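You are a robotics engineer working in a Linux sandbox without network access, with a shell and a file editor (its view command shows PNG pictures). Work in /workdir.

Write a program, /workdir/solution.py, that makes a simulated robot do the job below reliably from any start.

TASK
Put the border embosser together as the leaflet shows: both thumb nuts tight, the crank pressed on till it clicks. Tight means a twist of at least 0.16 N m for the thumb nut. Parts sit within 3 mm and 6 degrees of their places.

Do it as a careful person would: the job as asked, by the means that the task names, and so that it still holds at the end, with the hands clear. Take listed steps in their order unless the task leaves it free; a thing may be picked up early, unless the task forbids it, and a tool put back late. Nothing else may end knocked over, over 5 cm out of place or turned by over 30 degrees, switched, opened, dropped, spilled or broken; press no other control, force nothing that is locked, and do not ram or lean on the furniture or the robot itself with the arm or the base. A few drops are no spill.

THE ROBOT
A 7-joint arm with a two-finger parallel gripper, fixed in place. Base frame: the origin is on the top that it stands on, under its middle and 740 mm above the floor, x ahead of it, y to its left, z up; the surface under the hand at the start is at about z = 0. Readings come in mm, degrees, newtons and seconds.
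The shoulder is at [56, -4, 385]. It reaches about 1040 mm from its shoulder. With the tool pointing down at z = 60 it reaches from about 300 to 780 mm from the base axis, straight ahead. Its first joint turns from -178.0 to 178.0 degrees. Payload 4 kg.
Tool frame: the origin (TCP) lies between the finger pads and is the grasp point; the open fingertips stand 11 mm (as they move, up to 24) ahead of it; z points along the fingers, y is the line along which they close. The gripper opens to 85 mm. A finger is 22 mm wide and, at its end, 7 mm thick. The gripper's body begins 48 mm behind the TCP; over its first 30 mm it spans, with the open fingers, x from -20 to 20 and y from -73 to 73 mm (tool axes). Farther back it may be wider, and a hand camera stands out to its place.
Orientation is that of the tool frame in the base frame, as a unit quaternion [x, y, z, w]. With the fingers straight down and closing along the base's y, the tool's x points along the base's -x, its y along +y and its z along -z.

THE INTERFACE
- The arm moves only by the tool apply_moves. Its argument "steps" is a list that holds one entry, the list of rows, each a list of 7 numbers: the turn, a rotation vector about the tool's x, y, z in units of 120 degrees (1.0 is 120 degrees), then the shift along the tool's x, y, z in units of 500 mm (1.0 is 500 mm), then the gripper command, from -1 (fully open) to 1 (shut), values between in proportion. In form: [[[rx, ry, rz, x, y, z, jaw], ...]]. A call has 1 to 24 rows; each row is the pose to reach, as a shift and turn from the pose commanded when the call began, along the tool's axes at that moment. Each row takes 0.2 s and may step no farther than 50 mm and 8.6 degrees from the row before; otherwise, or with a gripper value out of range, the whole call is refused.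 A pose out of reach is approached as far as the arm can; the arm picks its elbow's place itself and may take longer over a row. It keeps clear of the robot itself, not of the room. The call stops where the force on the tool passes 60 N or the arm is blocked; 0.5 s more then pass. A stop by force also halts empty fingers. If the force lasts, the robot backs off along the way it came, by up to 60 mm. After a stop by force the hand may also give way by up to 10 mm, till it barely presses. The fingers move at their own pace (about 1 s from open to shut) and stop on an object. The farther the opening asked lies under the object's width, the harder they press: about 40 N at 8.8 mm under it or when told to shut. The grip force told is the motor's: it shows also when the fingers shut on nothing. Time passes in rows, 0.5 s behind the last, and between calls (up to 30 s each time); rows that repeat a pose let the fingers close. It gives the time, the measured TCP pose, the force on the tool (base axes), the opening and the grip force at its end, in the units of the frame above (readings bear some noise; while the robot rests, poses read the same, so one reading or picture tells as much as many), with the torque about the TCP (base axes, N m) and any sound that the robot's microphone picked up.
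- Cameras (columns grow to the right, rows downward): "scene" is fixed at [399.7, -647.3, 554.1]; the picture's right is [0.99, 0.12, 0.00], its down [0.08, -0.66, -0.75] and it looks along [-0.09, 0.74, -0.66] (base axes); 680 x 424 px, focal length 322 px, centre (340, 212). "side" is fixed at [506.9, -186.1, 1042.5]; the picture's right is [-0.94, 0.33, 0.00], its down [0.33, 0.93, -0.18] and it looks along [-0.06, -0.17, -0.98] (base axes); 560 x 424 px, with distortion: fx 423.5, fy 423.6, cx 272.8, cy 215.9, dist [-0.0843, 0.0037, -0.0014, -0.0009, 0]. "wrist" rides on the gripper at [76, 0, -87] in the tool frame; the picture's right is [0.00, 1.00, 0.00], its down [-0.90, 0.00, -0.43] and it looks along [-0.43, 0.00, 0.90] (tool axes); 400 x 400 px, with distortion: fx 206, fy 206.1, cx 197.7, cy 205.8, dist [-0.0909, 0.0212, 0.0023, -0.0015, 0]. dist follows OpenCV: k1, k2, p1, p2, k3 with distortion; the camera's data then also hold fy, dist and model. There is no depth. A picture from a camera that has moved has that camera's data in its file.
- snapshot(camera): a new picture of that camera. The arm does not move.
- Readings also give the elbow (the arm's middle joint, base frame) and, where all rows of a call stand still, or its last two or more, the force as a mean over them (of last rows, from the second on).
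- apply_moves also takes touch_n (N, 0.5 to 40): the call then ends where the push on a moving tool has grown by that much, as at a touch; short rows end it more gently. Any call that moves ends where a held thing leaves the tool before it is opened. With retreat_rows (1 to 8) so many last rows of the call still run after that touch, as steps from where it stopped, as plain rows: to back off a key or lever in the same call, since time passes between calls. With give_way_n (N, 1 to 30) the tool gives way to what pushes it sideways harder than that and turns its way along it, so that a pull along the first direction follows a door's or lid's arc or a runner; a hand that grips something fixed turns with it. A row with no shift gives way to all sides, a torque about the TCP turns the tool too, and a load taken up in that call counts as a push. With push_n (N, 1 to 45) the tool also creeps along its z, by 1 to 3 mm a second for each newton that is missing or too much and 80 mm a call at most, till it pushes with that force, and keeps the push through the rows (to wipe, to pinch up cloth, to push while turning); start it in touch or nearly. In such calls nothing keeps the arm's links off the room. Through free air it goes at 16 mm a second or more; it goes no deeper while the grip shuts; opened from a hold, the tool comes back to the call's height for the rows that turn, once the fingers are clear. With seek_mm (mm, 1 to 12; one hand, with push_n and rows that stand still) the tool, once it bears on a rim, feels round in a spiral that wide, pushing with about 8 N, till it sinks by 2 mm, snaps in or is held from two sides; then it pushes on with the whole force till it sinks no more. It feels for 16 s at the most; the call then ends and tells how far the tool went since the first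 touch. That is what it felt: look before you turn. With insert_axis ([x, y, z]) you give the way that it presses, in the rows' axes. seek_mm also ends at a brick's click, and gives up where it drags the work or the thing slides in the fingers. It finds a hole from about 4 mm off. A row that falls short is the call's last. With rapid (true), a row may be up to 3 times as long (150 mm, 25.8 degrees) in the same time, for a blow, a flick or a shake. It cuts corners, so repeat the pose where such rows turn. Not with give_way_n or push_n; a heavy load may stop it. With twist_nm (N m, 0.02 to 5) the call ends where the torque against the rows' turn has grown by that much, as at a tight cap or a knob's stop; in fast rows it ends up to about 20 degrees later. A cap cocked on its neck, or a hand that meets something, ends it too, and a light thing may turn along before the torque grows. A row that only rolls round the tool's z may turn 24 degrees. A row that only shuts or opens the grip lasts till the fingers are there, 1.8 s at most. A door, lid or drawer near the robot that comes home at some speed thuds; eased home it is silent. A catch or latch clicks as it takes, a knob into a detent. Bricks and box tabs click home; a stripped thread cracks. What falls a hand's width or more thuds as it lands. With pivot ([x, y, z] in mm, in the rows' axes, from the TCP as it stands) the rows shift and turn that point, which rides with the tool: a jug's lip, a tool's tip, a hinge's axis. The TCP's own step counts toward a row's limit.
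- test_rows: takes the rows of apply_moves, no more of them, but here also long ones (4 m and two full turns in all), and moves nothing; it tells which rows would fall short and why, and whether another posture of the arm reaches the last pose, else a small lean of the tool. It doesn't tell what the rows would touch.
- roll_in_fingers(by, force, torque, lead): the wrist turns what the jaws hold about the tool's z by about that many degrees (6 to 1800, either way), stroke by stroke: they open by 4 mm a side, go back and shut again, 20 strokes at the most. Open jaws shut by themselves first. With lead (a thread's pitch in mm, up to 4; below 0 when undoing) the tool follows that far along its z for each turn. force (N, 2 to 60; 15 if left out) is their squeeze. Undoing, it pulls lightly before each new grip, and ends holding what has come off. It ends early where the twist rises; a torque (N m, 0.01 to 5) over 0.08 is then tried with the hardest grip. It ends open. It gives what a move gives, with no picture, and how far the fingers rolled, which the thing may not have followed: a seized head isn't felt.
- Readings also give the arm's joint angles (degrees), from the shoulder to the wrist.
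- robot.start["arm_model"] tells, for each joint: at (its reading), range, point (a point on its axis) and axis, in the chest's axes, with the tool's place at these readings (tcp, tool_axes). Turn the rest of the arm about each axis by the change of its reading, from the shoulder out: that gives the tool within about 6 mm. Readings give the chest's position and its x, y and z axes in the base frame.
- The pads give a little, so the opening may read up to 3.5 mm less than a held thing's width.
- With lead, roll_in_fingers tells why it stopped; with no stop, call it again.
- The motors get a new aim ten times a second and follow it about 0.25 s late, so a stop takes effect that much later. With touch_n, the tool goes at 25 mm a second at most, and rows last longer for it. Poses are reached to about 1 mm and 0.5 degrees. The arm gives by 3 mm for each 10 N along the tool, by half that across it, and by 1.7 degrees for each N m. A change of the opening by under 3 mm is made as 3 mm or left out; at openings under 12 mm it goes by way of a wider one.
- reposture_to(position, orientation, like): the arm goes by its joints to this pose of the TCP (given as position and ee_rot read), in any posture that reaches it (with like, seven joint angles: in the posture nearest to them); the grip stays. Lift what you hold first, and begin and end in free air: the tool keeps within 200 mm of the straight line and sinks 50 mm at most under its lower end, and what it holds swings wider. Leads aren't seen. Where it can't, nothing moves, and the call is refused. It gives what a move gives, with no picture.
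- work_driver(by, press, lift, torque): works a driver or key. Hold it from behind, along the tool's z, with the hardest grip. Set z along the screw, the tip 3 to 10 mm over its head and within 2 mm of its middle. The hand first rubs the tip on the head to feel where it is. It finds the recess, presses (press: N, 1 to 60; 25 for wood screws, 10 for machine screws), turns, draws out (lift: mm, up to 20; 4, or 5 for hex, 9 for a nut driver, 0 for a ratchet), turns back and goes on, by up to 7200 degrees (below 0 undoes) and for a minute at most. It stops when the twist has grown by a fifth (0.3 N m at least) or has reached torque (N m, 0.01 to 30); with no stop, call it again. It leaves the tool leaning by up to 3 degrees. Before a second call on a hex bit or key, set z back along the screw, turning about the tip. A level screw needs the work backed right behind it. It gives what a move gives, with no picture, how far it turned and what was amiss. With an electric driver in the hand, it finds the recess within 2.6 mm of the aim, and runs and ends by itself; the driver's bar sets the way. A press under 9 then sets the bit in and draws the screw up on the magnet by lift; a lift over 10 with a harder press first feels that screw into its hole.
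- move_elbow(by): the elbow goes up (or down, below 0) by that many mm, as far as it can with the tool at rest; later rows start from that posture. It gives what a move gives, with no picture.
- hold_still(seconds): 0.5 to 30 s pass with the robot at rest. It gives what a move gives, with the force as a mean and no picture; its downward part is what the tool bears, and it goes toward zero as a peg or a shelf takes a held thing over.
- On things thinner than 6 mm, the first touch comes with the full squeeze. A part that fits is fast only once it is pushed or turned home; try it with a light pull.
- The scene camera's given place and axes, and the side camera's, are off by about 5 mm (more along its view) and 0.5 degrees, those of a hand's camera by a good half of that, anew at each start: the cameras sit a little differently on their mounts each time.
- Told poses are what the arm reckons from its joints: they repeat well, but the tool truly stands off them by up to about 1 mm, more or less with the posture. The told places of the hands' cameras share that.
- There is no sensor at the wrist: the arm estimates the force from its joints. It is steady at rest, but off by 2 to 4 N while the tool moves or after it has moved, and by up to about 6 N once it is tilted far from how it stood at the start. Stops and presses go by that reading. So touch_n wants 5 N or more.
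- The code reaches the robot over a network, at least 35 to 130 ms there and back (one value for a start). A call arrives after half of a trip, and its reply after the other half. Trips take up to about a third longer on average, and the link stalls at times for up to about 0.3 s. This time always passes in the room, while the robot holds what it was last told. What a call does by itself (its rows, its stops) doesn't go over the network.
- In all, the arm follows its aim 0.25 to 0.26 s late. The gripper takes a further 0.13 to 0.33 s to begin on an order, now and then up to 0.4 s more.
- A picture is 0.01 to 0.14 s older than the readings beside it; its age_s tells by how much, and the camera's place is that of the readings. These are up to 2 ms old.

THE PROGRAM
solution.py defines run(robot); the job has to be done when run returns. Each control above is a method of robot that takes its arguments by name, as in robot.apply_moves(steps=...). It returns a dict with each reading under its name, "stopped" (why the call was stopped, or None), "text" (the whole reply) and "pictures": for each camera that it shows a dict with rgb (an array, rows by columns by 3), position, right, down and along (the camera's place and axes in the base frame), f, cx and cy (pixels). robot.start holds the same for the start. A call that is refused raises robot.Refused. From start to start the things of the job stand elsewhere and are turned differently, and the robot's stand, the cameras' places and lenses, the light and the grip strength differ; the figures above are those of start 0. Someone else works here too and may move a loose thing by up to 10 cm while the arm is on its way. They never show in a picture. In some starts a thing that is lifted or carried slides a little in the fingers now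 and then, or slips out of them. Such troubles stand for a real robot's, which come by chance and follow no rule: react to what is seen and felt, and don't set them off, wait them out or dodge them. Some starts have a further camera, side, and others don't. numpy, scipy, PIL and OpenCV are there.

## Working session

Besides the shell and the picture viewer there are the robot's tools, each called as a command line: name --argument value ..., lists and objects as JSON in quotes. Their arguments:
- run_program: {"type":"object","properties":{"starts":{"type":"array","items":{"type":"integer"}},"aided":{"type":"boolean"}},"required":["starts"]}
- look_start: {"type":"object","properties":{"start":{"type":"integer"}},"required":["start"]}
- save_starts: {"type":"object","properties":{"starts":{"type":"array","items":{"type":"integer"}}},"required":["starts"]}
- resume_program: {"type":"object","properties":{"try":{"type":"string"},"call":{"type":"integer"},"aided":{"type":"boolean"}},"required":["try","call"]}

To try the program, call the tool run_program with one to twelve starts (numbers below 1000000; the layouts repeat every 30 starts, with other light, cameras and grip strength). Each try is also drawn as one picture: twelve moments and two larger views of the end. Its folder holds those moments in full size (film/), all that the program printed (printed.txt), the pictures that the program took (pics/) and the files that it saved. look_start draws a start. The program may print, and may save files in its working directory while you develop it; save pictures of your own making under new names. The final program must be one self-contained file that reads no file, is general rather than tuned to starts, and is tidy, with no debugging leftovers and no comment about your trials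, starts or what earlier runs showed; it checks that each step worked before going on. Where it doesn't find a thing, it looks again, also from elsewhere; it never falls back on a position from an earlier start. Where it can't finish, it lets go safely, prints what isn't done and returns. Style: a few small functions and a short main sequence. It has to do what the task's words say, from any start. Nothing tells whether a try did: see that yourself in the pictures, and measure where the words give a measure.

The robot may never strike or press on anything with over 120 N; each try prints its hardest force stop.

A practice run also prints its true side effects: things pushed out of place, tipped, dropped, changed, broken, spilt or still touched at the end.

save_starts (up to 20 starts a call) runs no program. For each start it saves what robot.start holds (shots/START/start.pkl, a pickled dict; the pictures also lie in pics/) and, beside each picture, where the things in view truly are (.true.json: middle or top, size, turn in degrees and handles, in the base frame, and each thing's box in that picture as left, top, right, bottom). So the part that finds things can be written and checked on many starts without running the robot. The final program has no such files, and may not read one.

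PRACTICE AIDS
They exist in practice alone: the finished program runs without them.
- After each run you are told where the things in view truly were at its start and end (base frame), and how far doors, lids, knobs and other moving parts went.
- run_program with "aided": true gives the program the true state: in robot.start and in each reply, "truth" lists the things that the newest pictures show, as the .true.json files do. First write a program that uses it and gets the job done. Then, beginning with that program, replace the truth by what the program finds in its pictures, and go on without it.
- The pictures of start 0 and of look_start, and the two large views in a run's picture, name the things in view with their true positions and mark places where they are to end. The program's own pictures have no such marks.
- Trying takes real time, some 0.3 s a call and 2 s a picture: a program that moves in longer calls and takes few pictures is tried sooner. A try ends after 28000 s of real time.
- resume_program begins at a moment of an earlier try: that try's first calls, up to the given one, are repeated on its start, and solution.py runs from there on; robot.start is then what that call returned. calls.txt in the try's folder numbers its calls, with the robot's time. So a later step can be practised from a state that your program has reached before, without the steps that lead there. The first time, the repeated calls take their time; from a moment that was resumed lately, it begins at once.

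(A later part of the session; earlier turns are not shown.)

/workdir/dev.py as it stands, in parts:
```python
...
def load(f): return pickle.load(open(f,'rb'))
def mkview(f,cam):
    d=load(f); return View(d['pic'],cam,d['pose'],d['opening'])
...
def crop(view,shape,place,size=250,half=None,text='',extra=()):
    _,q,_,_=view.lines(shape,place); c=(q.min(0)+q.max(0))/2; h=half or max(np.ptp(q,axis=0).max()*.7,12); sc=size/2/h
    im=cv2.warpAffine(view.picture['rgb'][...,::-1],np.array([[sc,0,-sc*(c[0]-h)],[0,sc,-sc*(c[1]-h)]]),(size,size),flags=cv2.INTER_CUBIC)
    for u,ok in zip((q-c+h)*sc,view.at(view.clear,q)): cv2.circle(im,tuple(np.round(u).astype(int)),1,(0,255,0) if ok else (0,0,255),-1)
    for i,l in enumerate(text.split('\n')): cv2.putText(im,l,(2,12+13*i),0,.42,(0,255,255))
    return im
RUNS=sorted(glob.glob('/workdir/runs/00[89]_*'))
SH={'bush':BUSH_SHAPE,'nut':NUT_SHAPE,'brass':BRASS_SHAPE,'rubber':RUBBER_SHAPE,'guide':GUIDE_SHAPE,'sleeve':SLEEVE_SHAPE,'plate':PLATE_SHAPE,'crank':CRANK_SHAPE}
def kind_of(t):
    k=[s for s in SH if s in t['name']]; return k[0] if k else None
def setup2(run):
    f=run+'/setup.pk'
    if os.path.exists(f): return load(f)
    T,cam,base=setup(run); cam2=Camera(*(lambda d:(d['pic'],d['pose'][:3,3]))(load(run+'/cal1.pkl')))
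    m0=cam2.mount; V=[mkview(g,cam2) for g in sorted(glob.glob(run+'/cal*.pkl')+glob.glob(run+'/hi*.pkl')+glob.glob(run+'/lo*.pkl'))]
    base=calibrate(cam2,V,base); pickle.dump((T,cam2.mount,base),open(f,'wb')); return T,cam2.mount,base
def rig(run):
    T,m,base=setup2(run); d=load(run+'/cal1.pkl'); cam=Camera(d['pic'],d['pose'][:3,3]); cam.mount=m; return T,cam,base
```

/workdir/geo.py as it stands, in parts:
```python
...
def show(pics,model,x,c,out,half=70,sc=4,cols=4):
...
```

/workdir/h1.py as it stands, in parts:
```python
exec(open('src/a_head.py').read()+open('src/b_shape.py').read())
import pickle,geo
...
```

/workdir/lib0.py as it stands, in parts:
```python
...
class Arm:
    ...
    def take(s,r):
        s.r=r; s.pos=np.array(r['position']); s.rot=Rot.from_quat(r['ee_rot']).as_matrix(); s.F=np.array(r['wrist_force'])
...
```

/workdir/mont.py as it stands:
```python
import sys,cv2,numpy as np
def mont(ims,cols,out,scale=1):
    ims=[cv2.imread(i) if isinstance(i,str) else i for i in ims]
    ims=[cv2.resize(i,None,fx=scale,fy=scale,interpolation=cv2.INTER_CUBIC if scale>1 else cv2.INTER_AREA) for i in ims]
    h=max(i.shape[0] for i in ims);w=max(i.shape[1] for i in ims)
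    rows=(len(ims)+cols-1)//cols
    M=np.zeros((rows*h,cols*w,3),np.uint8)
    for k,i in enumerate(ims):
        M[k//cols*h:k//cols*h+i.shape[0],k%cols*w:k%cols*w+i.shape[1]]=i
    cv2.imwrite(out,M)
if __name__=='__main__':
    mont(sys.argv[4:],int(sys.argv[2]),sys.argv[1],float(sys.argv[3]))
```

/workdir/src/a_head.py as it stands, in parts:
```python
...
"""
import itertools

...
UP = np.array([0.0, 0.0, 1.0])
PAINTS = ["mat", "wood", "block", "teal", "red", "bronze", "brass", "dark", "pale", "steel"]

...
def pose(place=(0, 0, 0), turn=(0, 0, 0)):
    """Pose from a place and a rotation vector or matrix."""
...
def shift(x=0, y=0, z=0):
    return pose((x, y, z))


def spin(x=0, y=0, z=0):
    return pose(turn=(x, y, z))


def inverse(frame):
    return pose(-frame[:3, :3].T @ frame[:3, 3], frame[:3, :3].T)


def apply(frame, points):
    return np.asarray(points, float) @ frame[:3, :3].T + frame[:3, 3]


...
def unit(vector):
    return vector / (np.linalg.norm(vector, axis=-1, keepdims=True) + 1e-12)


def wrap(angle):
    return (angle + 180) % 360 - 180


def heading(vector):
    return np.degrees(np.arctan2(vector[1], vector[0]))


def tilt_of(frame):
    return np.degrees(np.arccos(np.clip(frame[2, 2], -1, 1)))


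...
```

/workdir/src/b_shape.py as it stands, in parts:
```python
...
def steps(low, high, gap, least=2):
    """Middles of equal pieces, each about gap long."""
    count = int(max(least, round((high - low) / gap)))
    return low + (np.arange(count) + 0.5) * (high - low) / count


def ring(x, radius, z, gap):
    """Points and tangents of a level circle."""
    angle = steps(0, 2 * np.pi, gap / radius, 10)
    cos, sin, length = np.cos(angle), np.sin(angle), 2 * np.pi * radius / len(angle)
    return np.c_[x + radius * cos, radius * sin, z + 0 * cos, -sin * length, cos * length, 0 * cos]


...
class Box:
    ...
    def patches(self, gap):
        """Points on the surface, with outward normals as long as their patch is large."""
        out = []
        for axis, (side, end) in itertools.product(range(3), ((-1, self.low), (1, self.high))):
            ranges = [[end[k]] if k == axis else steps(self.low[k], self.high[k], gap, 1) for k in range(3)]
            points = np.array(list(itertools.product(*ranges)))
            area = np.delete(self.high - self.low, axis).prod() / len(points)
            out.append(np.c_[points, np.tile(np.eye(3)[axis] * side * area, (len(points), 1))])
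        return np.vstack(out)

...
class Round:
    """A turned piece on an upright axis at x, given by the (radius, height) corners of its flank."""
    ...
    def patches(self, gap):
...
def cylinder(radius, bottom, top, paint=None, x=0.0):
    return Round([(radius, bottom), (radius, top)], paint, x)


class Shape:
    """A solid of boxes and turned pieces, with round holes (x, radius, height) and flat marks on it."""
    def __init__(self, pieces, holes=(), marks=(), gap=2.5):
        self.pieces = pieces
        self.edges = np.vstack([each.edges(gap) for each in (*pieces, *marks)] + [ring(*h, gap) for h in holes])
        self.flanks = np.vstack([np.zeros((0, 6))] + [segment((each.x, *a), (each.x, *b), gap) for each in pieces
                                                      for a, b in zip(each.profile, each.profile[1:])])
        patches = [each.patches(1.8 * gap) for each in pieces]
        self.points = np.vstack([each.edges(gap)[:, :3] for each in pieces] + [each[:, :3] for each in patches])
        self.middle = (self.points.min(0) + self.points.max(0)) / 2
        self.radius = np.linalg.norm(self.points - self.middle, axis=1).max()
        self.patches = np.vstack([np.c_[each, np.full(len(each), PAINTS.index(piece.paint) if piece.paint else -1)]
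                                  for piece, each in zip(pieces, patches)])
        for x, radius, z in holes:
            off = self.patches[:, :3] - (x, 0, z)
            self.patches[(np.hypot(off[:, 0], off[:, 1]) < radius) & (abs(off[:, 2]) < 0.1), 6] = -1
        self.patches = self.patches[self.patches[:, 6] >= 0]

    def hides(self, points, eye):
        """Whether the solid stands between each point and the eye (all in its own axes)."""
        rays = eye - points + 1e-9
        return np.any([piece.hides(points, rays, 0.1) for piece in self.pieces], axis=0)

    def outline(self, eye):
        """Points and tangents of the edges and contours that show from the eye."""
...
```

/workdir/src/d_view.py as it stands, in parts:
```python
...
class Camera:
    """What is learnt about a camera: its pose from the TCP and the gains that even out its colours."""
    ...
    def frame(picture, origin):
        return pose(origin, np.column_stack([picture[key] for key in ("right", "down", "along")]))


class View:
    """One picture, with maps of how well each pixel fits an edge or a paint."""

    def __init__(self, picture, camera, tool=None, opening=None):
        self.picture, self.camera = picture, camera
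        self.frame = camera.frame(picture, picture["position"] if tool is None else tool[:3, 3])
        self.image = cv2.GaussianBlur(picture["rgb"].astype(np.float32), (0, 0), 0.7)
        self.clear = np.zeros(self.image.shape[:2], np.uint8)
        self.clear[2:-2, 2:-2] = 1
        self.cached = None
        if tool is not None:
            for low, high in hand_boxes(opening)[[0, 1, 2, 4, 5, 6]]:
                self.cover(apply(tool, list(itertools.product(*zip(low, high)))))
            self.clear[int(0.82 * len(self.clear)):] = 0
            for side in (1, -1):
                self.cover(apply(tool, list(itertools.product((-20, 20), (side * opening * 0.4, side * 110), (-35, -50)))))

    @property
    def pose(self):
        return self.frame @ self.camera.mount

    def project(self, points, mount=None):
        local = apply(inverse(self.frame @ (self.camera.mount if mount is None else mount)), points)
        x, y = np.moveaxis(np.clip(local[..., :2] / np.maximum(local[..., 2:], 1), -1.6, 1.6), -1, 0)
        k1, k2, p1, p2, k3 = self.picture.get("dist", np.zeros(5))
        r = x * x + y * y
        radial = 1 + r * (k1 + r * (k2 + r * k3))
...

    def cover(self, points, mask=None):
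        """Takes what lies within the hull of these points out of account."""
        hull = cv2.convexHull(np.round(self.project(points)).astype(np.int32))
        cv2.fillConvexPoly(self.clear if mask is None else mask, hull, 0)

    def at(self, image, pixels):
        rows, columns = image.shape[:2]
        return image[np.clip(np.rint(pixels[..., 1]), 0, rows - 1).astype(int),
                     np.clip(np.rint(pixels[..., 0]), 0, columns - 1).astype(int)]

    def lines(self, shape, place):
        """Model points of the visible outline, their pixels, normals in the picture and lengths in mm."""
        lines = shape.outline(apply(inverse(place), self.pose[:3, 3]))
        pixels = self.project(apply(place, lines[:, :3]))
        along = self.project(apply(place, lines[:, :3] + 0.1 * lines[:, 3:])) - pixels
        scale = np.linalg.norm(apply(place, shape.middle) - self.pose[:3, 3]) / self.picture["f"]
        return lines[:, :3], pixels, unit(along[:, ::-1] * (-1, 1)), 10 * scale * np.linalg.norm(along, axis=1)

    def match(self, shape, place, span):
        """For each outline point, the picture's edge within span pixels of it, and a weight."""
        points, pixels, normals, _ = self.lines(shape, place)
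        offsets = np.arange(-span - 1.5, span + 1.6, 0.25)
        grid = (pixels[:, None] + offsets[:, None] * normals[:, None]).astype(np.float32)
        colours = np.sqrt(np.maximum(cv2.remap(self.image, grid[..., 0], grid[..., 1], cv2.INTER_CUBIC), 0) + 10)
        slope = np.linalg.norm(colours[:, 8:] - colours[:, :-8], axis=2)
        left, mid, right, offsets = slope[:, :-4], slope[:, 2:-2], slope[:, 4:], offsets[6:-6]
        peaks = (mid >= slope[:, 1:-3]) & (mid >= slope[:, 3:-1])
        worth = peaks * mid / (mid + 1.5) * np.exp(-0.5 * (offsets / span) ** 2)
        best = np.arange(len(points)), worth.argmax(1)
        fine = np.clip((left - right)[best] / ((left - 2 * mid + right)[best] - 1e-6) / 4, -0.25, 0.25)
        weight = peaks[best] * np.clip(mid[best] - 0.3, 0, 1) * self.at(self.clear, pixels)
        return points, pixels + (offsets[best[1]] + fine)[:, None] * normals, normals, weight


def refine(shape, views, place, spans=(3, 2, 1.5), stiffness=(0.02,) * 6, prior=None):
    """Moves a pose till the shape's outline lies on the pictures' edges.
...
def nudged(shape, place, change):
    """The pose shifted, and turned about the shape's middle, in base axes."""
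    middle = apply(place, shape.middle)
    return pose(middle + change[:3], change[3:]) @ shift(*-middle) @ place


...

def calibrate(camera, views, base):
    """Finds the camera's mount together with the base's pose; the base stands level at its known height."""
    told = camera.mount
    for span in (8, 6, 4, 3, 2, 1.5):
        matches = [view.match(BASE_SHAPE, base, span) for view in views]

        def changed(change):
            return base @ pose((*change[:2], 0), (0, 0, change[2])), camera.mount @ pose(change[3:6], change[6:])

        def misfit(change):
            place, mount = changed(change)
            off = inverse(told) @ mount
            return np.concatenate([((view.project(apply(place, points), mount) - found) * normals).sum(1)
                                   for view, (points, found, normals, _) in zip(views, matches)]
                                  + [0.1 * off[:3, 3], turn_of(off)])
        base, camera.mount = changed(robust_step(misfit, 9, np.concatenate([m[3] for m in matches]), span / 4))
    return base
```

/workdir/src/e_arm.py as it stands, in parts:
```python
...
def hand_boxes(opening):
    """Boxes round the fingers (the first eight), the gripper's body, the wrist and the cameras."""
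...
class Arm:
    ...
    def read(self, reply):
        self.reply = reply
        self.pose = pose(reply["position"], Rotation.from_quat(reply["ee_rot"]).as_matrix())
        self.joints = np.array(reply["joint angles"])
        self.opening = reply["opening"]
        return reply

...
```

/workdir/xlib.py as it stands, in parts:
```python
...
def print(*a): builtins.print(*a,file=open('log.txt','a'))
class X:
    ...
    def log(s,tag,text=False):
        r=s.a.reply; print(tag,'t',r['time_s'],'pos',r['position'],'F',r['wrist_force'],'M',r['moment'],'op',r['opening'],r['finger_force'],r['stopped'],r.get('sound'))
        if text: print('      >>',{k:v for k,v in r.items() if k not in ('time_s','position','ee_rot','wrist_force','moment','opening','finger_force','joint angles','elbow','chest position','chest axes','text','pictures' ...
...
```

```bash
cd /workdir && mkdir -p old && cp -r src old/src1 && python3 - <<'EOF'
s=open('src/a_head.py').read()
i=s.index('PAINTS =');j=s.index('\n',i)
s=s[:i]+'''MAT_COLOUR = (85, 100, 122)
PALETTE = {  # each paint's colours from shade to highlight, where the mat looks like MAT_COLOUR
    "mat": [(42, 50, 62), MAT_COLOUR, (115, 135, 162)],
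    "wood": [(100, 85, 62), (208, 181, 136), (290, 255, 195)],
    "block": [(52, 41, 31), (113, 84, 58), (208, 160, 110), (270, 215, 150)],
    "teal": [(35, 54, 54), (114, 146, 138), (185, 230, 217)],
    "red": [(55, 18, 24), (115, 36, 48), (150, 80, 86), (195, 140, 142)],
    "bronze": [(46, 42, 42), (42, 30, 19), (95, 58, 28), (180, 116, 60), (235, 175, 100), (300, 260, 170)],
    "brass": [(58, 55, 38), (75, 65, 30), (150, 105, 35), (215, 172, 77), (290, 270, 160)],
    "dark": [(15, 16, 18), (47, 46, 46), (78, 76, 76)],
    "pale": [(100, 100, 100), (170, 168, 164), (300, 300, 295)],
    "steel": [(100, 98, 95), (180, 175, 170), (300, 300, 300)],
}
PAINTS = list(PALETTE)'''+s[j:]
open('src/a_head.py','w').write(s)

s=open('src/b_shape.py').read()
s=s.replace('''            ranges = [[end[k]] if k == axis else steps(self.low[k], self.high[k], gap, 1) for k in range(3)]
            points = np.array(list(itertools.product(*ranges)))
''','''            points = lattice(*[[end[k]] if k == axis else steps(self.low[k], self.high[k], gap, 1) for k in range(3)])
''')
s=s.replace('''def ring(x,''','''def lattice(*ranges):
    return np.stack(np.meshgrid(*ranges, indexing="ij"), -1).reshape(-1, len(ranges)).astype(float)


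def ring(x,''')
s=s.replace('''        self.points = np.vstack([each.edges(gap)[:, :3] for each in pieces] + [each[:, :3] for each in patches])
''','''        self.hulls = [(each.paint, each.edges(2 * gap + 5)[:, :3] if each.profile else lattice(*zip(each.low, each.high)))
                      for each in pieces]
        self.points = np.vstack([each.edges(gap)[:, :3] for each in pieces] + [each[:, :3] for each in patches])
''')
s=s.replace('''        self.patches = self.patches[self.patches[:, 6] >= 0]
''','''        self.patches = self.patches[self.patches[:, 6] >= 0]

    @functools.cached_property
    def skin(self):
        """Points close together all over the surface."""
        return np.vstack([part[:, :3] for each in self.pieces for part in (each.edges(1.5), each.patches(2))])
''')
s+='''class Thing:
    """A shape at a pose in the base frame."""

    def __init__(self, shape, place):
        self.shape, self.pose = shape, place

    @property
    def middle(self):
        return apply(self.pose, self.shape.middle)

    def hides(self, points, eye):
        ray, off = points.mean(0) - eye, self.middle - eye
        miss = np.linalg.norm(off - ray * np.clip(off @ ray / (ray @ ray), 0, 1))
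        if miss > self.shape.radius + np.linalg.norm(np.ptp(points, axis=0)) / 2:
            return np.zeros(len(points), bool)
        back = inverse(self.pose)
        return self.shape.hides(apply(back, points), apply(back, eye))


'''
open('src/b_shape.py','w').write(s)
s=open('src/a_head.py').read().replace('import itertools','import functools\nimport itertools'); open('src/a_head.py','w').write(s)
EOF
cat > src/c_parts.py <<'EOF'
# ---------------------------------------------------------------- the kit

class Kind(Shape):
    """A sort of loose part: its shape, the paint it is told by and the ways it may lie.

    A hold is (x, lowest z, highest z, width, turn): the line that the pads bear on, and the way they
    close, in degrees from y. The part looks the same every period degrees about z; 0 means round.
    """

    def __init__(self, name, paint, pieces, holds, holes=(), period=0, tilts=(0, 90), gap=2.5):
        super().__init__(pieces, holes, gap=gap)
        self.name, self.paint, self.holds, self.period = name, paint, holds, period
        turns = [spin(z=yaw) @ spin(y=tilt) @ spin(z=roll) for tilt in tilts
                 for roll in (range(0, period, 90) if period and tilt % 180 else [0])
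                 for yaw in range(0, 360 if tilt % 180 else period or 1, 15 if self.radius > 20 else 30)]
        self.rests = [resting(self, turn) for turn in turns]


def resting(shape, turn):
    """The shape turned so, with its middle over the origin and its lowest point at z = 0."""
    return shift(*-apply(turn, shape.middle)[:2], -apply(turn, shape.points)[:, 2].min()) @ turn


def roller(name, paint, length, tilts):
    return Kind(name, paint, [cylinder(3.8, 0, 16, "steel"), cylinder(15, 16, 51, paint), cylinder(3.8, 51, length, "steel")],
                [(0, 18, 49, 30, 0)], tilts=tilts)


BUSH = Kind("bush", "bronze", [cylinder(6.9, 0, 7, "bronze"), cylinder(11, 7, 17, "bronze")], [(0, 7, 17, 22, 0)],
            [(0, 4.3, 0), (0, 4.3, 17)], tilts=(0, 30, 60, 90, 120, 180), gap=2)
NUT = Kind("thumb nut", "dark", [cylinder(9.5, 0, 4, "dark"), cylinder(14, 4, 14, "dark")], [(0, 4, 14, 28, 0)],
           [(0, 4.2, 0), (0, 4.2, 14)], tilts=(0, 20, 45, 90, 140, 180), gap=2)
BRASS = roller("brass roller", "brass", 86, (0, 72, 90, 108))
RUBBER = roller("rubber roller", "dark", 68, (0, 70, 90))
GUIDE = Kind("strip guide", "pale", [Box(0, 0, 20, 12, 0, 14, "pale")] + [Box(x, 0, 8.5, 12, 14, 52, "pale") for x in (5.75, -5.75)],
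             [(0, 14, 50, 20, 90), (0, 14, 50, 12, 0)], period=180, tilts=(0, 90, 180))
SLEEVE = Kind("spacer sleeve", "steel", [cylinder(9, 0, 46.4, "steel")], [(0, 4, 44, 18, 0)],
              [(0, 4.5, 0), (0, 4.5, 46.4)], gap=2)
PLATE = Kind("bridge plate", "teal", [Box(0, 0, 152, 30, 0, 8, "teal")], [(0, 0, 8, 30, 0)],
             [(x, r, z) for x, r in ((15.3, 7.3), (-15.3, 7.3), (62, 4.5), (-62, 4.5)) for z in (0, 8)], 180, (0,), 3)
CRANK = Kind("hand crank", "red", [cylinder(10, 0, 17, "steel"), Box(28.5, 0, 39, 12, 11, 17, "steel"),
                                   Round([(5, 17), (7, 22), (7, 40), (4.5, 46)], "red", x=41)],
             [(0, 0, 17, 20, 0), (41, 22, 41, 14, 90)], [(0, 4.2, 0)], 360, (0, 90))
BASE = Shape([Box(0, 0, 164, 92, 0, 16, "teal"), Box(50, -32, 48, 16, 15.7, 16.05, "red"),
              cylinder(4, 16, 84, "steel", 62), cylinder(4, 16, 84, "steel", -62)], [(15.3, 7.6, 16), (-15.3, 7.6, 16)],
             [Box(0, y, 21.4, 13.4, 16, 16) for y in (29, -29)], gap=4)
BOARD = Shape([Box(0, -50, 700, 300, -8, 0, "mat")], gap=15)
LAID_OUT = Shape([*BOARD.pieces, Box(0, 0, 164, 92, 0, 16, "teal"), Box(0, -102, 152, 30, 10, 18, "teal")], gap=10)
STAND = Shape([Box(0, 0, 32, 32, 0, 17, "block")], [(0, 4.5, 17)])
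CRANK_REST = Shape([Box(22, 0, 8, 18, 0, 11, "block")])
PLATE_REST = Shape([Box(x, 0, 8, 36, 0, 10, "block") for x in (40, -40)])
LEAFLET = Shape([Box(0, 148.5, 420, 297, -2, 0, "pale")], gap=10)
ROBOT = Shape([Box(15, 46, 210, 348, 0, 100, "dark"), cylinder(125, 0, 75, "pale"), cylinder(55, 100, 450, "pale", 60),
               Box(-60, 185, 70, 70, 100, 900, "mat")], gap=20)
MAT_TOP = 8.0


EOF
python3 - <<'EOF'
s=open('/workdir/src/d_view.py').read()
i=s.index('class View:');j=s.index('    @property\n    def pose')
s=s[:i]+'''def colour_features(colours):
    """Warmth, greenness and brightness, each in units of its spread on one paint."""
    red, green, blue = np.moveaxis(colours, -1, 0)
    total = red + green + blue + 30
    return np.stack([(red - blue) / total / 0.04, (green - (red + blue) / 2) / total / 0.02, np.log(total) / 0.22], -1)


class View:
    """One picture, with maps of how well each pixel fits an edge or a paint."""
    RIM, WAYS = 120, 8

    def __init__(self, picture, camera, tool=None, opening=None):
        self.picture, self.camera = picture, camera
        self.frame = camera.frame(picture, picture["position"] if tool is None else tool[:3, 3])
        self.image = cv2.GaussianBlur(picture["rgb"].astype(np.float32), (0, 0), 0.7)
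        self.clear = np.zeros(self.image.shape[:2], np.uint8)
        self.clear[2:-2, 2:-2] = 1
        self.others, self.maps = [], None
        if tool is not None:
            corners = [lattice(*zip(*box)) for box in hand_boxes(opening)[[0, 1, 2, 4, 5, 6]]]
            corners += [lattice((-20, 20), (side * opening * 0.4, side * 110), (-35, -50)) for side in (1, -1)]
            self.clear[int(0.82 * len(self.clear)):] = 0
            self.clear[self.covered([apply(tool, each) for each in corners])] = 0

'''+s[j:]
i=s.index('    def cover(');j=s.index('    def at(')
s=s[:i]+'''    def covered(self, solids):
        """The pixels within the hull of any of these sets of points."""
        mask = np.zeros_like(self.clear)
        for points in solids:
            ahead = apply(inverse(self.pose), points)[:, 2] > 10
            if ahead.sum() > 2:
                cv2.fillConvexPoly(mask, cv2.convexHull(np.round(self.project(points[ahead])).astype(np.int32)), 1)
        return mask > 0

'''+s[j:]
i=s.index('    def lines(');j=s.index('    def match(')
s=s[:i]+'''    @functools.cached_property
    def likeness(self):
        """For each paint, how much each pixel looks like it."""
        features = colour_features(self.image * self.camera.gains).astype(np.float32)
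        out = {}
        for paint, ramp in PALETTE.items():
            shades = np.vstack([np.linspace(a, b, 5) for a, b in zip(ramp, ramp[1:])])
            shades = colour_features(np.minimum(shades, 255 * self.camera.gains)).astype(np.float32)
            nearest = (features ** 2).sum(-1) + ((shades ** 2).sum(1) - 2 * features @ shades.T).min(-1)
            out[paint] = np.exp(-nearest / 4).astype(np.float16)
        return out

    @functools.cached_property
    def edginess(self):
        """For each way across, how much each pixel looks like an edge."""
        image = np.sqrt(cv2.GaussianBlur(self.image, (0, 0), 0.8) + 10)
        across, down = (cv2.Sobel(image, -1, *order) / 8 for order in ((1, 0), (0, 1)))
        slopes = [np.linalg.norm(across * np.cos(way) + down * np.sin(way), axis=2)
                  for way in np.arange(self.WAYS) * np.pi / self.WAYS]
        return [(np.minimum(np.maximum(slope - 0.5 * slopes[k - self.WAYS // 2], 0) / 0.6, 1) - 0.25).astype(np.float16)
                for k, slope in enumerate(slopes)]

    def expect(self, others):
        """Makes the maps: a pixel speaks for a paint as far as the other things do not account for it."""
        self.others = others
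        like = self.likeness
        mat = self.covered([apply(each.pose, BOARD.points) for each in others if each.shape is BOARD])
        backdrop = np.maximum(np.where(mat, like["mat"], like["wood"]), 0.25).astype(np.float32)
        for paint in PAINTS:
            mask = self.covered([apply(each.pose, hull) for each in others for own, hull in each.shape.hulls if own == paint])
            mask = cv2.dilate(mask.astype(np.uint8), np.ones((5, 5))) > 0
            backdrop[mask] = np.maximum(backdrop[mask], like[paint][mask])
        printed = self.covered([apply(each.pose, LEAFLET.points) for each in others if each.shape is LEAFLET])
        backdrop[printed] = np.maximum(backdrop[printed], 0.6)
        layers = np.array([like[paint] - backdrop for paint in PAINTS] + self.edginess) * self.clear
        self.maps = np.pad((100 * layers).astype(np.int8), ((0, 0), (self.RIM, self.RIM), (self.RIM, self.RIM)))

    def cells(self, layers, pixels):
        """Flat indices into the maps."""
        _, rows, columns = self.maps.shape
        column, row = np.clip(np.rint(pixels).astype(int) + self.RIM, 0, (columns - 1, rows - 1)).T
        return (layers * rows + row) * columns + column

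    def open_to(self, points):
        """Whether each point shows, as far as the hand and the other things go."""
        hidden = self.at(self.clear, self.project(points)) == 0
        for each in self.others if len(points) else ():
            hidden |= each.hides(points, self.pose[:3, 3])
        return ~hidden

    def faces(self, shape, place):
        """Points of the visible surface in the base frame, their cells in the maps and their areas."""
        points, areas, paints = shape.faces(apply(inverse(place), self.pose[:3, 3]), place[2, :3])
        points = apply(place, points)
        return points, self.cells(paints, self.project(points)), areas

    def lines(self, shape, place):
        """Model points of the visible outline, their pixels, normals in the picture and weights as areas."""
        lines = shape.outline(apply(inverse(place), self.pose[:3, 3]))
        pixels = self.project(apply(place, lines[:, :3]))
        along = self.project(apply(place, lines[:, :3] + 0.1 * lines[:, 3:])) - pixels
        scale = np.linalg.norm(apply(place, shape.middle) - self.pose[:3, 3]) / self.picture["f"]
        return lines[:, :3], pixels, unit(along[:, ::-1] * (-1, 1)), 40 * scale * np.linalg.norm(along, axis=1)

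    def tally(self, shape, place, shifts):
        """How well the shape fits at each of these small shifts from the pose."""
        _, cells, areas = self.faces(shape, place)
        _, pixels, normals, lengths = self.lines(shape, place)
        ways = np.rint(np.arctan2(normals[:, 1], normals[:, 0]) * self.WAYS / np.pi).astype(int) % self.WAYS
        cells = np.r_[cells, self.cells(len(PAINTS) + ways, pixels)]
        middle = apply(place, shape.middle)
        moves = np.rint(self.project(middle + shifts) - self.project(middle)).astype(int) @ (1, self.maps.shape[2])
        moves, back = np.unique(moves, return_inverse=True)
        return (self.maps.take(moves[:, None] + cells, mode="clip") @ np.r_[areas, lengths].astype(np.float32))[back] / 100

    def rate(self, shape, place):
        """How much of the shape's paint and outline is found, and how much of them shows."""
        points, cells, areas = self.faces(shape, place)
        areas = areas * self.open_to(points)
        points, pixels, normals, lengths = self.lines(shape, place)
        _, found, _, weights = self.match(shape, place, 1.5)
        lengths = lengths * self.open_to(apply(place, points))
        edges = weights * np.exp(-((found - pixels) ** 2).sum(1) / 0.8) - 0.2
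        return np.array([self.maps.take(cells) @ areas / 100 + edges @ lengths, areas.sum() + lengths.sum()])

'''+s[j:]
s=s.replace("* self.at(self.clear, pixels)\n","* self.open_to(apply(place, points))\n").replace('BASE_SHAPE','BASE')
s=s.replace('''def calibrate(''','''def rate(shape, views, place):
    """The evidence for the shape at this pose, and its share of what could have been seen."""
    found, shown = sum(view.rate(shape, place) for view in views)
    return found, found / (shown + 300)


def search(shape, views, places, reach, step, lifts=(0,)):
    """Each of the poses at its best shift, the best fitting first."""
    span = np.arange(-reach, reach + 0.1, step)
    shifts = lattice(span, span, lifts)
    tallies = np.array([sum(view.tally(shape, place, shifts) for view in views) for place in places])
    return [shift(*shifts[tallies[k].argmax()]) @ places[k] for k in np.argsort(-tallies.max(1))]


def spots(views, paint, frame, xs, ys, heights, size, count):
    """The places, on a grid in the frame, where the views agree most on a blob of this paint."""
    best = []
    for height in heights:
        points = apply(frame, lattice(xs, ys, [0])) * (1, 1, 0) + (0, 0, height)
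        votes, seen = np.zeros((2, len(points)), np.float32)
        for view in views:
            pixels = view.project(points)
            votes += view.maps.take(view.cells(PAINTS.index(paint), pixels)) / 100
            seen += view.at(view.clear, pixels)
        votes = cv2.GaussianBlur((votes / (seen + 0.5)).reshape(len(xs), -1), (0, 0), size)
        peaks = np.flatnonzero(votes == cv2.dilate(votes, np.ones((9, 9))))
        best += [(votes.flat[k], points[k]) for k in peaks if votes.flat[k] > 0]
    out = []
    for _, point in sorted(best, key=lambda each: -each[0]):
        if len(out) < count and all(np.linalg.norm((point - other)[:2]) > 15 for other in out):
            out.append(point)
    return out


def calibrate(''')
open('/workdir/src/d_view.py','w').write(s)
s=open('/workdir/dev.py').read().replace('_SHAPE',''); open('/workdir/dev.py','w').write(s)
EOF
cat > d6.py <<'EOF'
from dev import *
import json
O=[]
for s in range(30):
    st=load(f'shots/{s}/start.pkl'); t0=time.time(); tool=pose(st['position'],Rotation.from_quat(st['ee_rot']).as_matrix())
    V=[View(p,Camera(p,p['position'])) if n!='wrist' else View(p,Camera(p,tool[:3,3]),tool,85) for n,p in st['pictures'].items()]
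    for v in V: v.expect([])
    C=spots(V,'teal',np.eye(4),np.arange(-300,1000,8),np.arange(-900,900,8),[24],4,4)
    R=[]
    for c in C:
        P=search(LAID_OUT,V,[pose((*c[:2],8),(0,0,y)) for y in range(0,360,15)],100,10)[0]
        P=search(LAID_OUT,V,[P@spin(z=y) for y in range(-12,13,3)],30,5)[0]
        R.append((sum(v.tally(LAID_OUT,P,np.zeros((1,3)))[0] for v in V),P))
    R.sort(key=lambda r:-r[0]); P=R[0][1]
    pl=[t for f in glob.glob(f'shots/{s}/pics/*.true.json') for t in json.load(open(f))['things'] if 'plate' in t['name']][0]
    B=pose([*pl['centre'][:2],8],[0,0,pl['yaw']])@shift(y=102); E=inverse(B)@P
    print(s,len(V),len(C),E[:2,3].round(),round(heading(E[:3,0])),[int(r[0]/1000) for r in R],round(time.time()-t0,1))
EOF
python3 d6.py
```

```text
0 3 3 [-5. -1.] 0 [236, 49, -6] 1.4
1 3 2 [-3. -6.] 0 [284, 81] 1.2
2 3 2 [-4.  7.] 0 [315, 15] 1.2
3 3 1 [-4. -4.] 0 [247] 1.0
4 3 1 [-2.  1.] 0 [280] 1.0
5 3 4 [-3. -4.] 0 [304, 79, -16, -22] 1.6
6 3 1 [-1.  2.] 0 [205] 1.0
7 3 2 [-3.  1.] 0 [291, -2] 1.2
8 3 1 [4. 2.] 0 [255] 1.0
9 3 1 [-2.  1.] 0 [339] 1.0
10 3 1 [-7.  2.] 0 [264] 1.0
11 3 1 [ 4. -1.] 0 [304] 1.0
12 3 2 [-7.  1.] 0 [283, 57] 1.3
13 3 3 [-4.  2.] 0 [312, 88, -24] 1.3
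14 3 2 [-5. -1.] 0 [292, 0] 1.1
15 3 4 [4. 2.] 0 [274, 37, 0, -40] 1.7
16 3 2 [-1. -4.] 0 [287, 104] 1.2
17 3 3 [ 1. -1.] 0 [333, 92, -18] 1.4
18 3 1 [2. 2.] 0 [293] 1.0
19 3 4 [ 6. -4.] 0 [246, 24, 5, 3] 1.6
20 3 2 [-4. -3.] 0 [296, 92] 1.2
21 3 4 [-1.  2.] 0 [288, 27, -13, -32] 1.6
22 3 2 [-4. -0.] 0 [288, -1] 1.2
23 3 1 [ 0. -2.] 0 [323] 1.0
24 3 1 [5. 0.] 0 [190] 1.0
25 3 3 [4. 2.] 0 [321, 27, -26] 1.3
26 3 2 [4. 7.] 0 [323, 44] 1.2
27 3 1 [-2. -4.] 0 [290] 1.0
28 3 2 [-1. -4.] 0 [288, 1] 1.2
29 3 4 [ 2. -1.] 0 [352, 110, 88, 7] 1.6
```

```bash
cd /workdir && sed "s/for n,p in st\['pictures'\].items()\]/for n,p in st['pictures'].items() if n!='side']/" d6.py > d6b.py && python3 d6b.py | awk '{printf "%s | ", $0} NR%3==0{print ""}'; cat > src/f_world.py <<'EOF'
# ---------------------------------------------------------------- what is on the table

class Table:
    """The things found so far, and where they are."""

    def __init__(self, frame):
        self.board, self.base = Thing(BOARD, frame), Thing(BASE, frame)
        self.stands = [Thing(STAND, frame @ shift(x, 30)) for x in (170, -170)]
        self.crank_rest = Thing(CRANK_REST, frame @ shift(y=-163))
        self.fixed = [self.board, *self.stands, self.crank_rest, Thing(PLATE_REST, frame @ shift(y=-102)),
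                      Thing(ROBOT, np.eye(4))]
        self.loose, self.fitted = [], []

    def things(self, but=None):
        return [each for each in (*self.fixed, self.base, *self.fitted, *self.loose) if each is not but]

    def floors(self, point):
        """The heights at which a part near this point may lie."""
        off = abs(apply(inverse(self.board.pose), point)[:2] - (0, -50)) - (350, 150)
        return [0.0] if off.max() > 30 else [MAT_TOP] if off.max() < -25 else [0.0, 4.0, MAT_TOP]

    def find_leaflet(self, views):
        for view in views:
            view.expect(self.things())
        lean = shift(z=-MAT_TOP) @ spin(x=63.2)
        turns = [self.board.pose @ shift(y=150) @ spin(z=yaw) @ lean for yaw in range(-24, 25, 6)]
        place = search(LEAFLET, views, turns, 100, 8)[0]
        for reach, turn in ((40, 4), (12, 1)):
            place = search(LEAFLET, views, [nudged(LEAFLET, place, (0, 0, 0, 0, 0, turn * k)) for k in range(-3, 4)],
                           reach, reach / 8)[0]
        place = refine(LEAFLET, views, place, (4, 3, 2), (0.02, 0.02, 10, 30, 30, 0.02))
        self.fixed.append(Thing(LEAFLET, place))

    def fit(self, kind, views, point, reach=14):
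        """The best pose of such a part near the point, with its rating."""
        places = search(kind, views, [shift(*point[:2]) @ rest for rest in kind.rests], reach, 2, self.floors(point))
        fits = [refine(kind, views, place, stiffness=(0.02, 0.02, 0.2, 0.05, 0.05, 0.02)) for place in places[:4]]
        return max(((*rate(kind, views, place), place) for place in fits), key=lambda each: each[0])

    def find(self, kind, views, count):
        """Adds up to so many parts of a kind that these views show."""
        for view in views:
            view.expect(self.things())
        found = []
        for point in spots(views, kind.paint, self.board.pose, np.arange(-520, 520, 3), np.arange(-260, 300, 3),
                           (20, 52), 2, count + 3):
            near = sorted((view for view in views if view.open_to(point[None])[0]),
                          key=lambda view: np.linalg.norm(view.pose[:3, 3] - point))[:3]
            if near:
                found.append(self.fit(kind, near, point))
        found.sort(key=lambda each: -each[1])
        self.debug = found
        for _, share, place in found:
            part = Thing(kind, place)
            if count and share > 0.15 and all(np.linalg.norm(part.middle - each.middle) > 14 for each in self.loose):
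                self.loose.append(part)
                count -= 1


EOF
cat > d7.py <<'EOF'
from dev import *
O=[]
for run in RUNS[int(sys.argv[1])::2]:
    T,cam,base=rig(run); t0=time.time()
    V=[mkview(f,cam) for f in sorted(glob.glob(run+'/hi*.pkl')+glob.glob(run+'/lo*.pkl')+glob.glob(run+'/cal*.pkl'))]
    mat=np.median(np.vstack([v.at(v.image,q)[v.at(v.clear,q)>0] for v in V for q in [v.project(apply(base,BOARD.patches[:,:3]))]]),axis=0); cam.gains=MAT_COLOUR/mat
    W=Table(base); W.find_leaflet(V); L=W.fixed[-1]; lt=[t for t in T if 'leaflet' in t['name']]
    print(run[-8:],'leaflet',apply(L.pose,(0,0,0))+L.pose[:3,1]*(1,1,0)/.451*96-lt[0]['centre'] if lt else None,round(wrap(heading(L.pose[:3,0])-lt[0]['yaw'])) if lt else None,round(time.time()-t0,1))
    O.append(crop(V[4],LEAFLET,L.pose,size=400))
    for k,n in (('plate',1),('brass',1),('rubber',1),('crank',1),('nut',2),('bush',4),('guide',2),('sleeve',2)):
        t0=time.time(); n0=len(W.loose); W.find(SH[k],V,n); o=''
        for s,sh,P in W.debug:
            m=apply(P,SH[k].middle); t=min((t for t in T if kind_of(t)==k),key=lambda t:np.linalg.norm(t['centre']-m)); e=np.linalg.norm(t['centre']-m)
            o+=f" {'*' if any(x.pose is P for x in W.loose) else ''}{sh:.2f}"+(f"(e{e:.0f} t{tilt_of(P):.0f}/{t['tilt']})" if e<20 else '(X)')
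        print('   ',k,o,'%.1fs'%(time.time()-t0))
mont(O,5,f'v/a{sys.argv[1]}.png')
EOF
export OMP_NUM_THREADS=1 OPENBLAS_NUM_THREADS=1; python3 d7.py 0 > l0 2>&1 & python3 d7.py 1 > l1 2>&1; wait; cat l0 l1; python3 mont.py v/a.png 1 1 v/a0.png v/a1.png
```

```text
0 2 3 [-5. -1.] 0 [147, 29, -5] 1.3 | 1 2 3 [ 0. -6.] 0 [149, 41, 39] 1.2 | 2 2 4 [-1.  7.] 0 [182, 13, -23, -24] 1.3 | 
3 2 1 [-4. -4.] 0 [145] 0.8 | 4 2 3 [ 0. -2.] 0 [161, 158, -6] 1.2 | 5 2 4 [-3. -4.] 0 [190, 52, -11, -14] 1.5 | 
6 2 1 [4. 2.] 0 [135] 0.9 | 7 2 3 [ 2. -4.] 0 [175, 6, -21] 1.0 | 8 2 3 [9. 2.] 0 [137, 15, -30] 1.2 | 
9 2 1 [-1. -3.] 0 [226] 0.8 | 10 2 4 [-4.  2.] 0 [158, 32, -7, -12] 1.2 | 11 2 2 [-4. -1.] 0 [186, 27] 1.0 | 
12 2 3 [-2. -2.] 0 [171, 27, -25] 1.1 | 13 2 4 [-4.  2.] 0 [186, 16, 4, -23] 1.2 | 14 2 1 [-5. -6.] 0 [168] 0.8 | 
15 2 3 [4. 2.] 0 [193, 47, -32] 1.1 | 16 2 1 [ 0. -0.] 0 [159] 0.9 | 17 2 3 [1. 4.] 0 [208, 66, -17] 1.2 | 
18 2 1 [5. 2.] 0 [166] 0.8 | 19 2 3 [10. -0.] 0 [175, 16, 0] 1.0 | 20 2 2 [-9.  2.] 0 [172, 50] 0.9 | 
21 2 3 [ 1. -1.] 0 [158, 21, -13] 1.0 | 22 2 1 [8. 2.] 0 [156] 0.9 | 23 2 3 [ 2. -4.] 0 [204, 130, -18] 1.1 | 
24 2 1 [9. 0.] 0 [90] 0.8 | 25 2 4 [9. 2.] 0 [192, 19, -25, -29] 1.4 | 26 2 4 [4. 7.] 0 [196, 31, 28, -8] 1.3 | 
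27 2 1 [-22.   4.] 0 [152] 0.7 | 28 2 2 [-1.  4.] 0 [174, 7] 0.9 | 29 2 4 [5. 1.] 0 [237, 85, 72, 41] 1.1 | 
_start10 leaflet None None 2.9
    plate  *0.55(e4 t15/0) 0.32(X) 0.32(X) 0.8s
    brass  *0.46(e1 t1/0) 0.6s
    rubber  *0.44(e2 t2/0) 0.06(X) -0.00(X) -0.04(X) 1.3s
    crank  *0.25(X) 0.8s
    nut  *0.50(e1 t1/0) *0.38(e1 t3/0) 0.23(X) 1.0s
    bush  *0.53(e1 t2/0) *0.52(e1 t3/0) *0.45(e1 t2/0) 0.9s
    guide  *0.55(e1 t1/0) *0.51(e2 t1/0) 0.31(X) 0.22(X) 0.19(X) 1.5s
    sleeve  *0.38(X) *0.27(X) 0.19(X) 0.16(X) 0.12(X) 0.7s
_start11 leaflet [   0.24   -3.15 -132.96] 0 2.9
    plate  *0.57(e3 t16/0) 0.32(X) 0.31(X) 0.8s
    brass  *0.42(e1 t89/90) 0.5s
    rubber  *0.49(e1 t1/0) 0.01(X) 0.00(X) -0.06(X) 1.2s
    crank  *0.19(e9 t84/90) 0.7s
    nut  *0.49(e1 t1/0) *0.46(e1 t4/0) 0.20(X) 0.9s
    bush  *0.53(e1 t3/0) *0.53(e1 t4/0) *0.52(e2 t4/0) *0.52(e1 t1/0) 1.1s
    guide  *0.54(e1 t1/0) *0.43(e5 t91/90) 0.32(X) 0.27(X) -0.02(X) 1.2s
    sleeve  *0.36(X) *0.27(X) 0.17(X) 0.11(X) 0.10(X) 0.6s
_start13 leaflet [  -0.68   -2.94 -132.94] 0 2.6
    plate  *0.56(e4 t14/0) 0.32(X) 0.32(X) 0.7s
    brass  *0.40(e1 t1/0) 0.6s
    rubber  *0.52(e1 t1/0) 0.14(X) 0.00(X) -0.01(X) 1.2s
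    crank  *0.29(e7 t92/91) 0.7s
    nut  *0.48(e1 t1/0) *0.45(e0 t3/0) 0.16(X) 0.9s
    bush  *0.56(e1 t4/0) *0.55(e1 t3/0) *0.53(e1 t3/0) *0.39(e1 t90/90) 1.1s
    guide  *0.56(e2 t1/0) *0.55(e2 t1/0) 0.33(X) 0.30(X) 0.10(X) 1.4s
    sleeve  *0.55(e1 t1/0) *0.53(e1 t2/0) 0.38(X) 0.25(X) 0.16(X) 0.7s
9_start2 leaflet [  -0.66   -3.05 -132.97] -1 2.6
    plate  *0.57(e3 t15/0) 0.42(e10 t8/0) 0.32(X) 0.29(X) 0.9s
    brass  *0.52(e1 t2/0) 0.52(e1 t2/0) 0.8s
    rubber  *0.48(e1 t1/0) 0.01(X) 0.00(X) -0.08(X) 1.3s
    crank  *0.37(X) 0.7s
    nut  *0.51(e1 t1/0) *0.32(e5 t176/0) 0.15(X) 0.9s
    bush  *0.54(e1 t2/0) *0.53(e1 t2/0) *0.53(e1 t3/0) *0.52(e1 t3/0) 1.1s
    guide  *0.55(e2 t1/0) *0.53(e1 t1/0) 0.27(X) 0.15(X) 0.08(X) 1.4s
    sleeve  *0.53(e1 t3/0) *0.51(e1 t0/0) 0.30(X) 0.16(X) 0.15(X) 1.0s
9_start6 leaflet [  -2.09   -1.99 -132.95] 0 2.6
    plate  *0.44(e8 t6/0) 0.31(X) 0.30(X) 0.8s
    brass  *0.41(e2 t1/0) 0.5s
    rubber  *0.51(e2 t2/1) 0.20(X) 0.01(X) -0.01(X) 1.1s
    crank  0.14(X) 0.7s
    nut  *0.47(e2 t1/0) *0.39(e3 t1/0) 0.15(X) 0.14(X) 0.11(X) 1.0s
    bush  *0.43(e3 t4/0) *0.39(e2 t4/0) *0.38(e2 t5/0) *0.22(e3 t171/59) 1.0s
    guide  *0.46(e1 t1/0) *0.45(e0 t1/0) 0.43(X) 0.32(X) 0.09(X) 1.3s
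    sleeve  *0.37(X) 0.35(X) 0.33(X) *0.21(X) 0.13(X) 0.6s
_start17 leaflet [   0.15   -3.58 -132.96] 0 2.9
    plate  *0.59(e3 t15/0) 0.37(X) 0.32(X) 0.9s
    brass  *0.45(e2 t2/0) 0.8s
    rubber  *0.46(e1 t1/0) 0.07(X) 0.03(X) -0.07(X) 1.4s
    crank  *0.23(e5 t89/90) 0.7s
    nut  *0.47(e0 t1/0) *0.24(e3 t147/38) 0.19(X) 0.10(X) 0.10(X) 1.1s
    bush  *0.52(e3 t16/0) *0.51(e2 t6/0) *0.50(e2 t4/0) 0.9s
    guide  *0.52(e1 t1/0) *0.50(e1 t1/0) 0.33(X) 0.20(X) 0.04(X) 1.4s
    sleeve  *0.52(e1 t2/0) *0.48(e1 t1/0) 0.38(X) 0.19(X) 0.11(X) 0.8s
_start12 leaflet [  -0.86   -2.5  -132.98] 0 2.6
    plate  *0.58(e3 t15/0) 0.35(X) 0.29(X) 0.8s
    brass  *0.31(e1 t74/73) -0.04(X) -0.06(X) -0.07(X) 0.9s
    rubber  *0.46(e2 t1/0) 0.01(X) -0.05(X) -0.10(X) 1.2s
    crank  *0.22(X) 0.7s
    nut  *0.49(e0 t0/0) *0.49(e1 t1/0) 0.23(X) 0.18(X) 0.11(X) 1.2s
    bush  *0.52(e1 t4/0) *0.51(e1 t2/0) *0.49(e1 t3/0) *0.47(e1 t2/0) 1.1s
    guide  *0.52(e2 t1/0) *0.51(e2 t1/0) 0.36(X) 0.29(X) 0.23(X) 1.2s
    sleeve  *0.31(X) 0.31(X) *0.16(X) 0.15(X) 0.06(X) 0.7s
_start15 leaflet [  -0.4    -2.6  -132.96] 0 2.6
    plate  *0.58(e3 t15/0) 0.32(X) 0.31(X) 0.8s
    brass  *0.42(e1 t1/0) 0.6s
    rubber  *0.41(e1 t79/80) 0.01(X) -0.07(X) -0.11(X) 1.2s
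    crank  *0.16(X) 0.7s
    nut  *0.48(e1 t1/0) *0.48(e1 t1/0) 0.16(X) 0.14(X) 1.1s
    bush  *0.56(e1 t3/0) *0.55(e1 t3/0) *0.48(e1 t2/0) *0.47(e1 t3/0) 1.1s
    guide  *0.56(e2 t1/0) *0.54(e1 t1/0) 0.31(X) 0.20(X) 0.03(X) 1.4s
    sleeve  *0.50(e1 t1/0) *0.39(X) 0.39(X) 0.28(X) 0.22(X) 0.8s
_start21 leaflet [  -0.53   -2.76 -132.96] 0 2.4
    plate  *0.57(e3 t13/0) 0.35(X) 0.32(X) 0.7s
    brass  *0.44(e1 t1/0) 0.5s
    rubber  *0.53(e1 t85/83) 0.02(X) 0.01(X) -0.00(X) 1.2s
    crank  *0.35(e5 t97/90) 0.7s
    nut  *0.48(e1 t4/0) *0.33(e3 t152/0) 0.17(X) 0.9s
    bush  *0.51(e1 t1/0) *0.49(e1 t3/0) *0.48(e1 t1/0) *0.46(e1 t5/0) 1.1s
    guide  *0.53(e2 t1/0) *0.53(e2 t1/0) 0.26(X) 0.26(X) 0.17(X) 1.2s
    sleeve  *0.51(e1 t0/0) *0.49(e1 t1/0) 0.35(X) 0.20(X) 0.16(X) 0.8s
9_start9 leaflet None None 2.6
    plate  *0.49(e6 t19/0) 0.34(X) 0.27(X) 0.7s
    brass  *0.44(e2 t2/0) 0.6s
    rubber  *0.47(e1 t1/0) 0.10(X) 0.05(X) -0.20(X) 1.2s
    crank  *0.23(X) 0.7s
    nut  *0.47(e1 t1/0) *0.38(e2 t44/44) 0.20(X) 0.06(X) 0.04(X) 1.1s
    bush  *0.48(e2 t3/0) *0.48(e1 t3/0) 0.6s
    guide  *0.53(e2 t1/0) *0.51(e1 t1/0) 0.25(X) 0.24(X) 0.16(X) 1.1s
    sleeve  *0.32(X) *0.28(X) 0.26(X) 0.22(X) 0.15(X) 0.7s
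```

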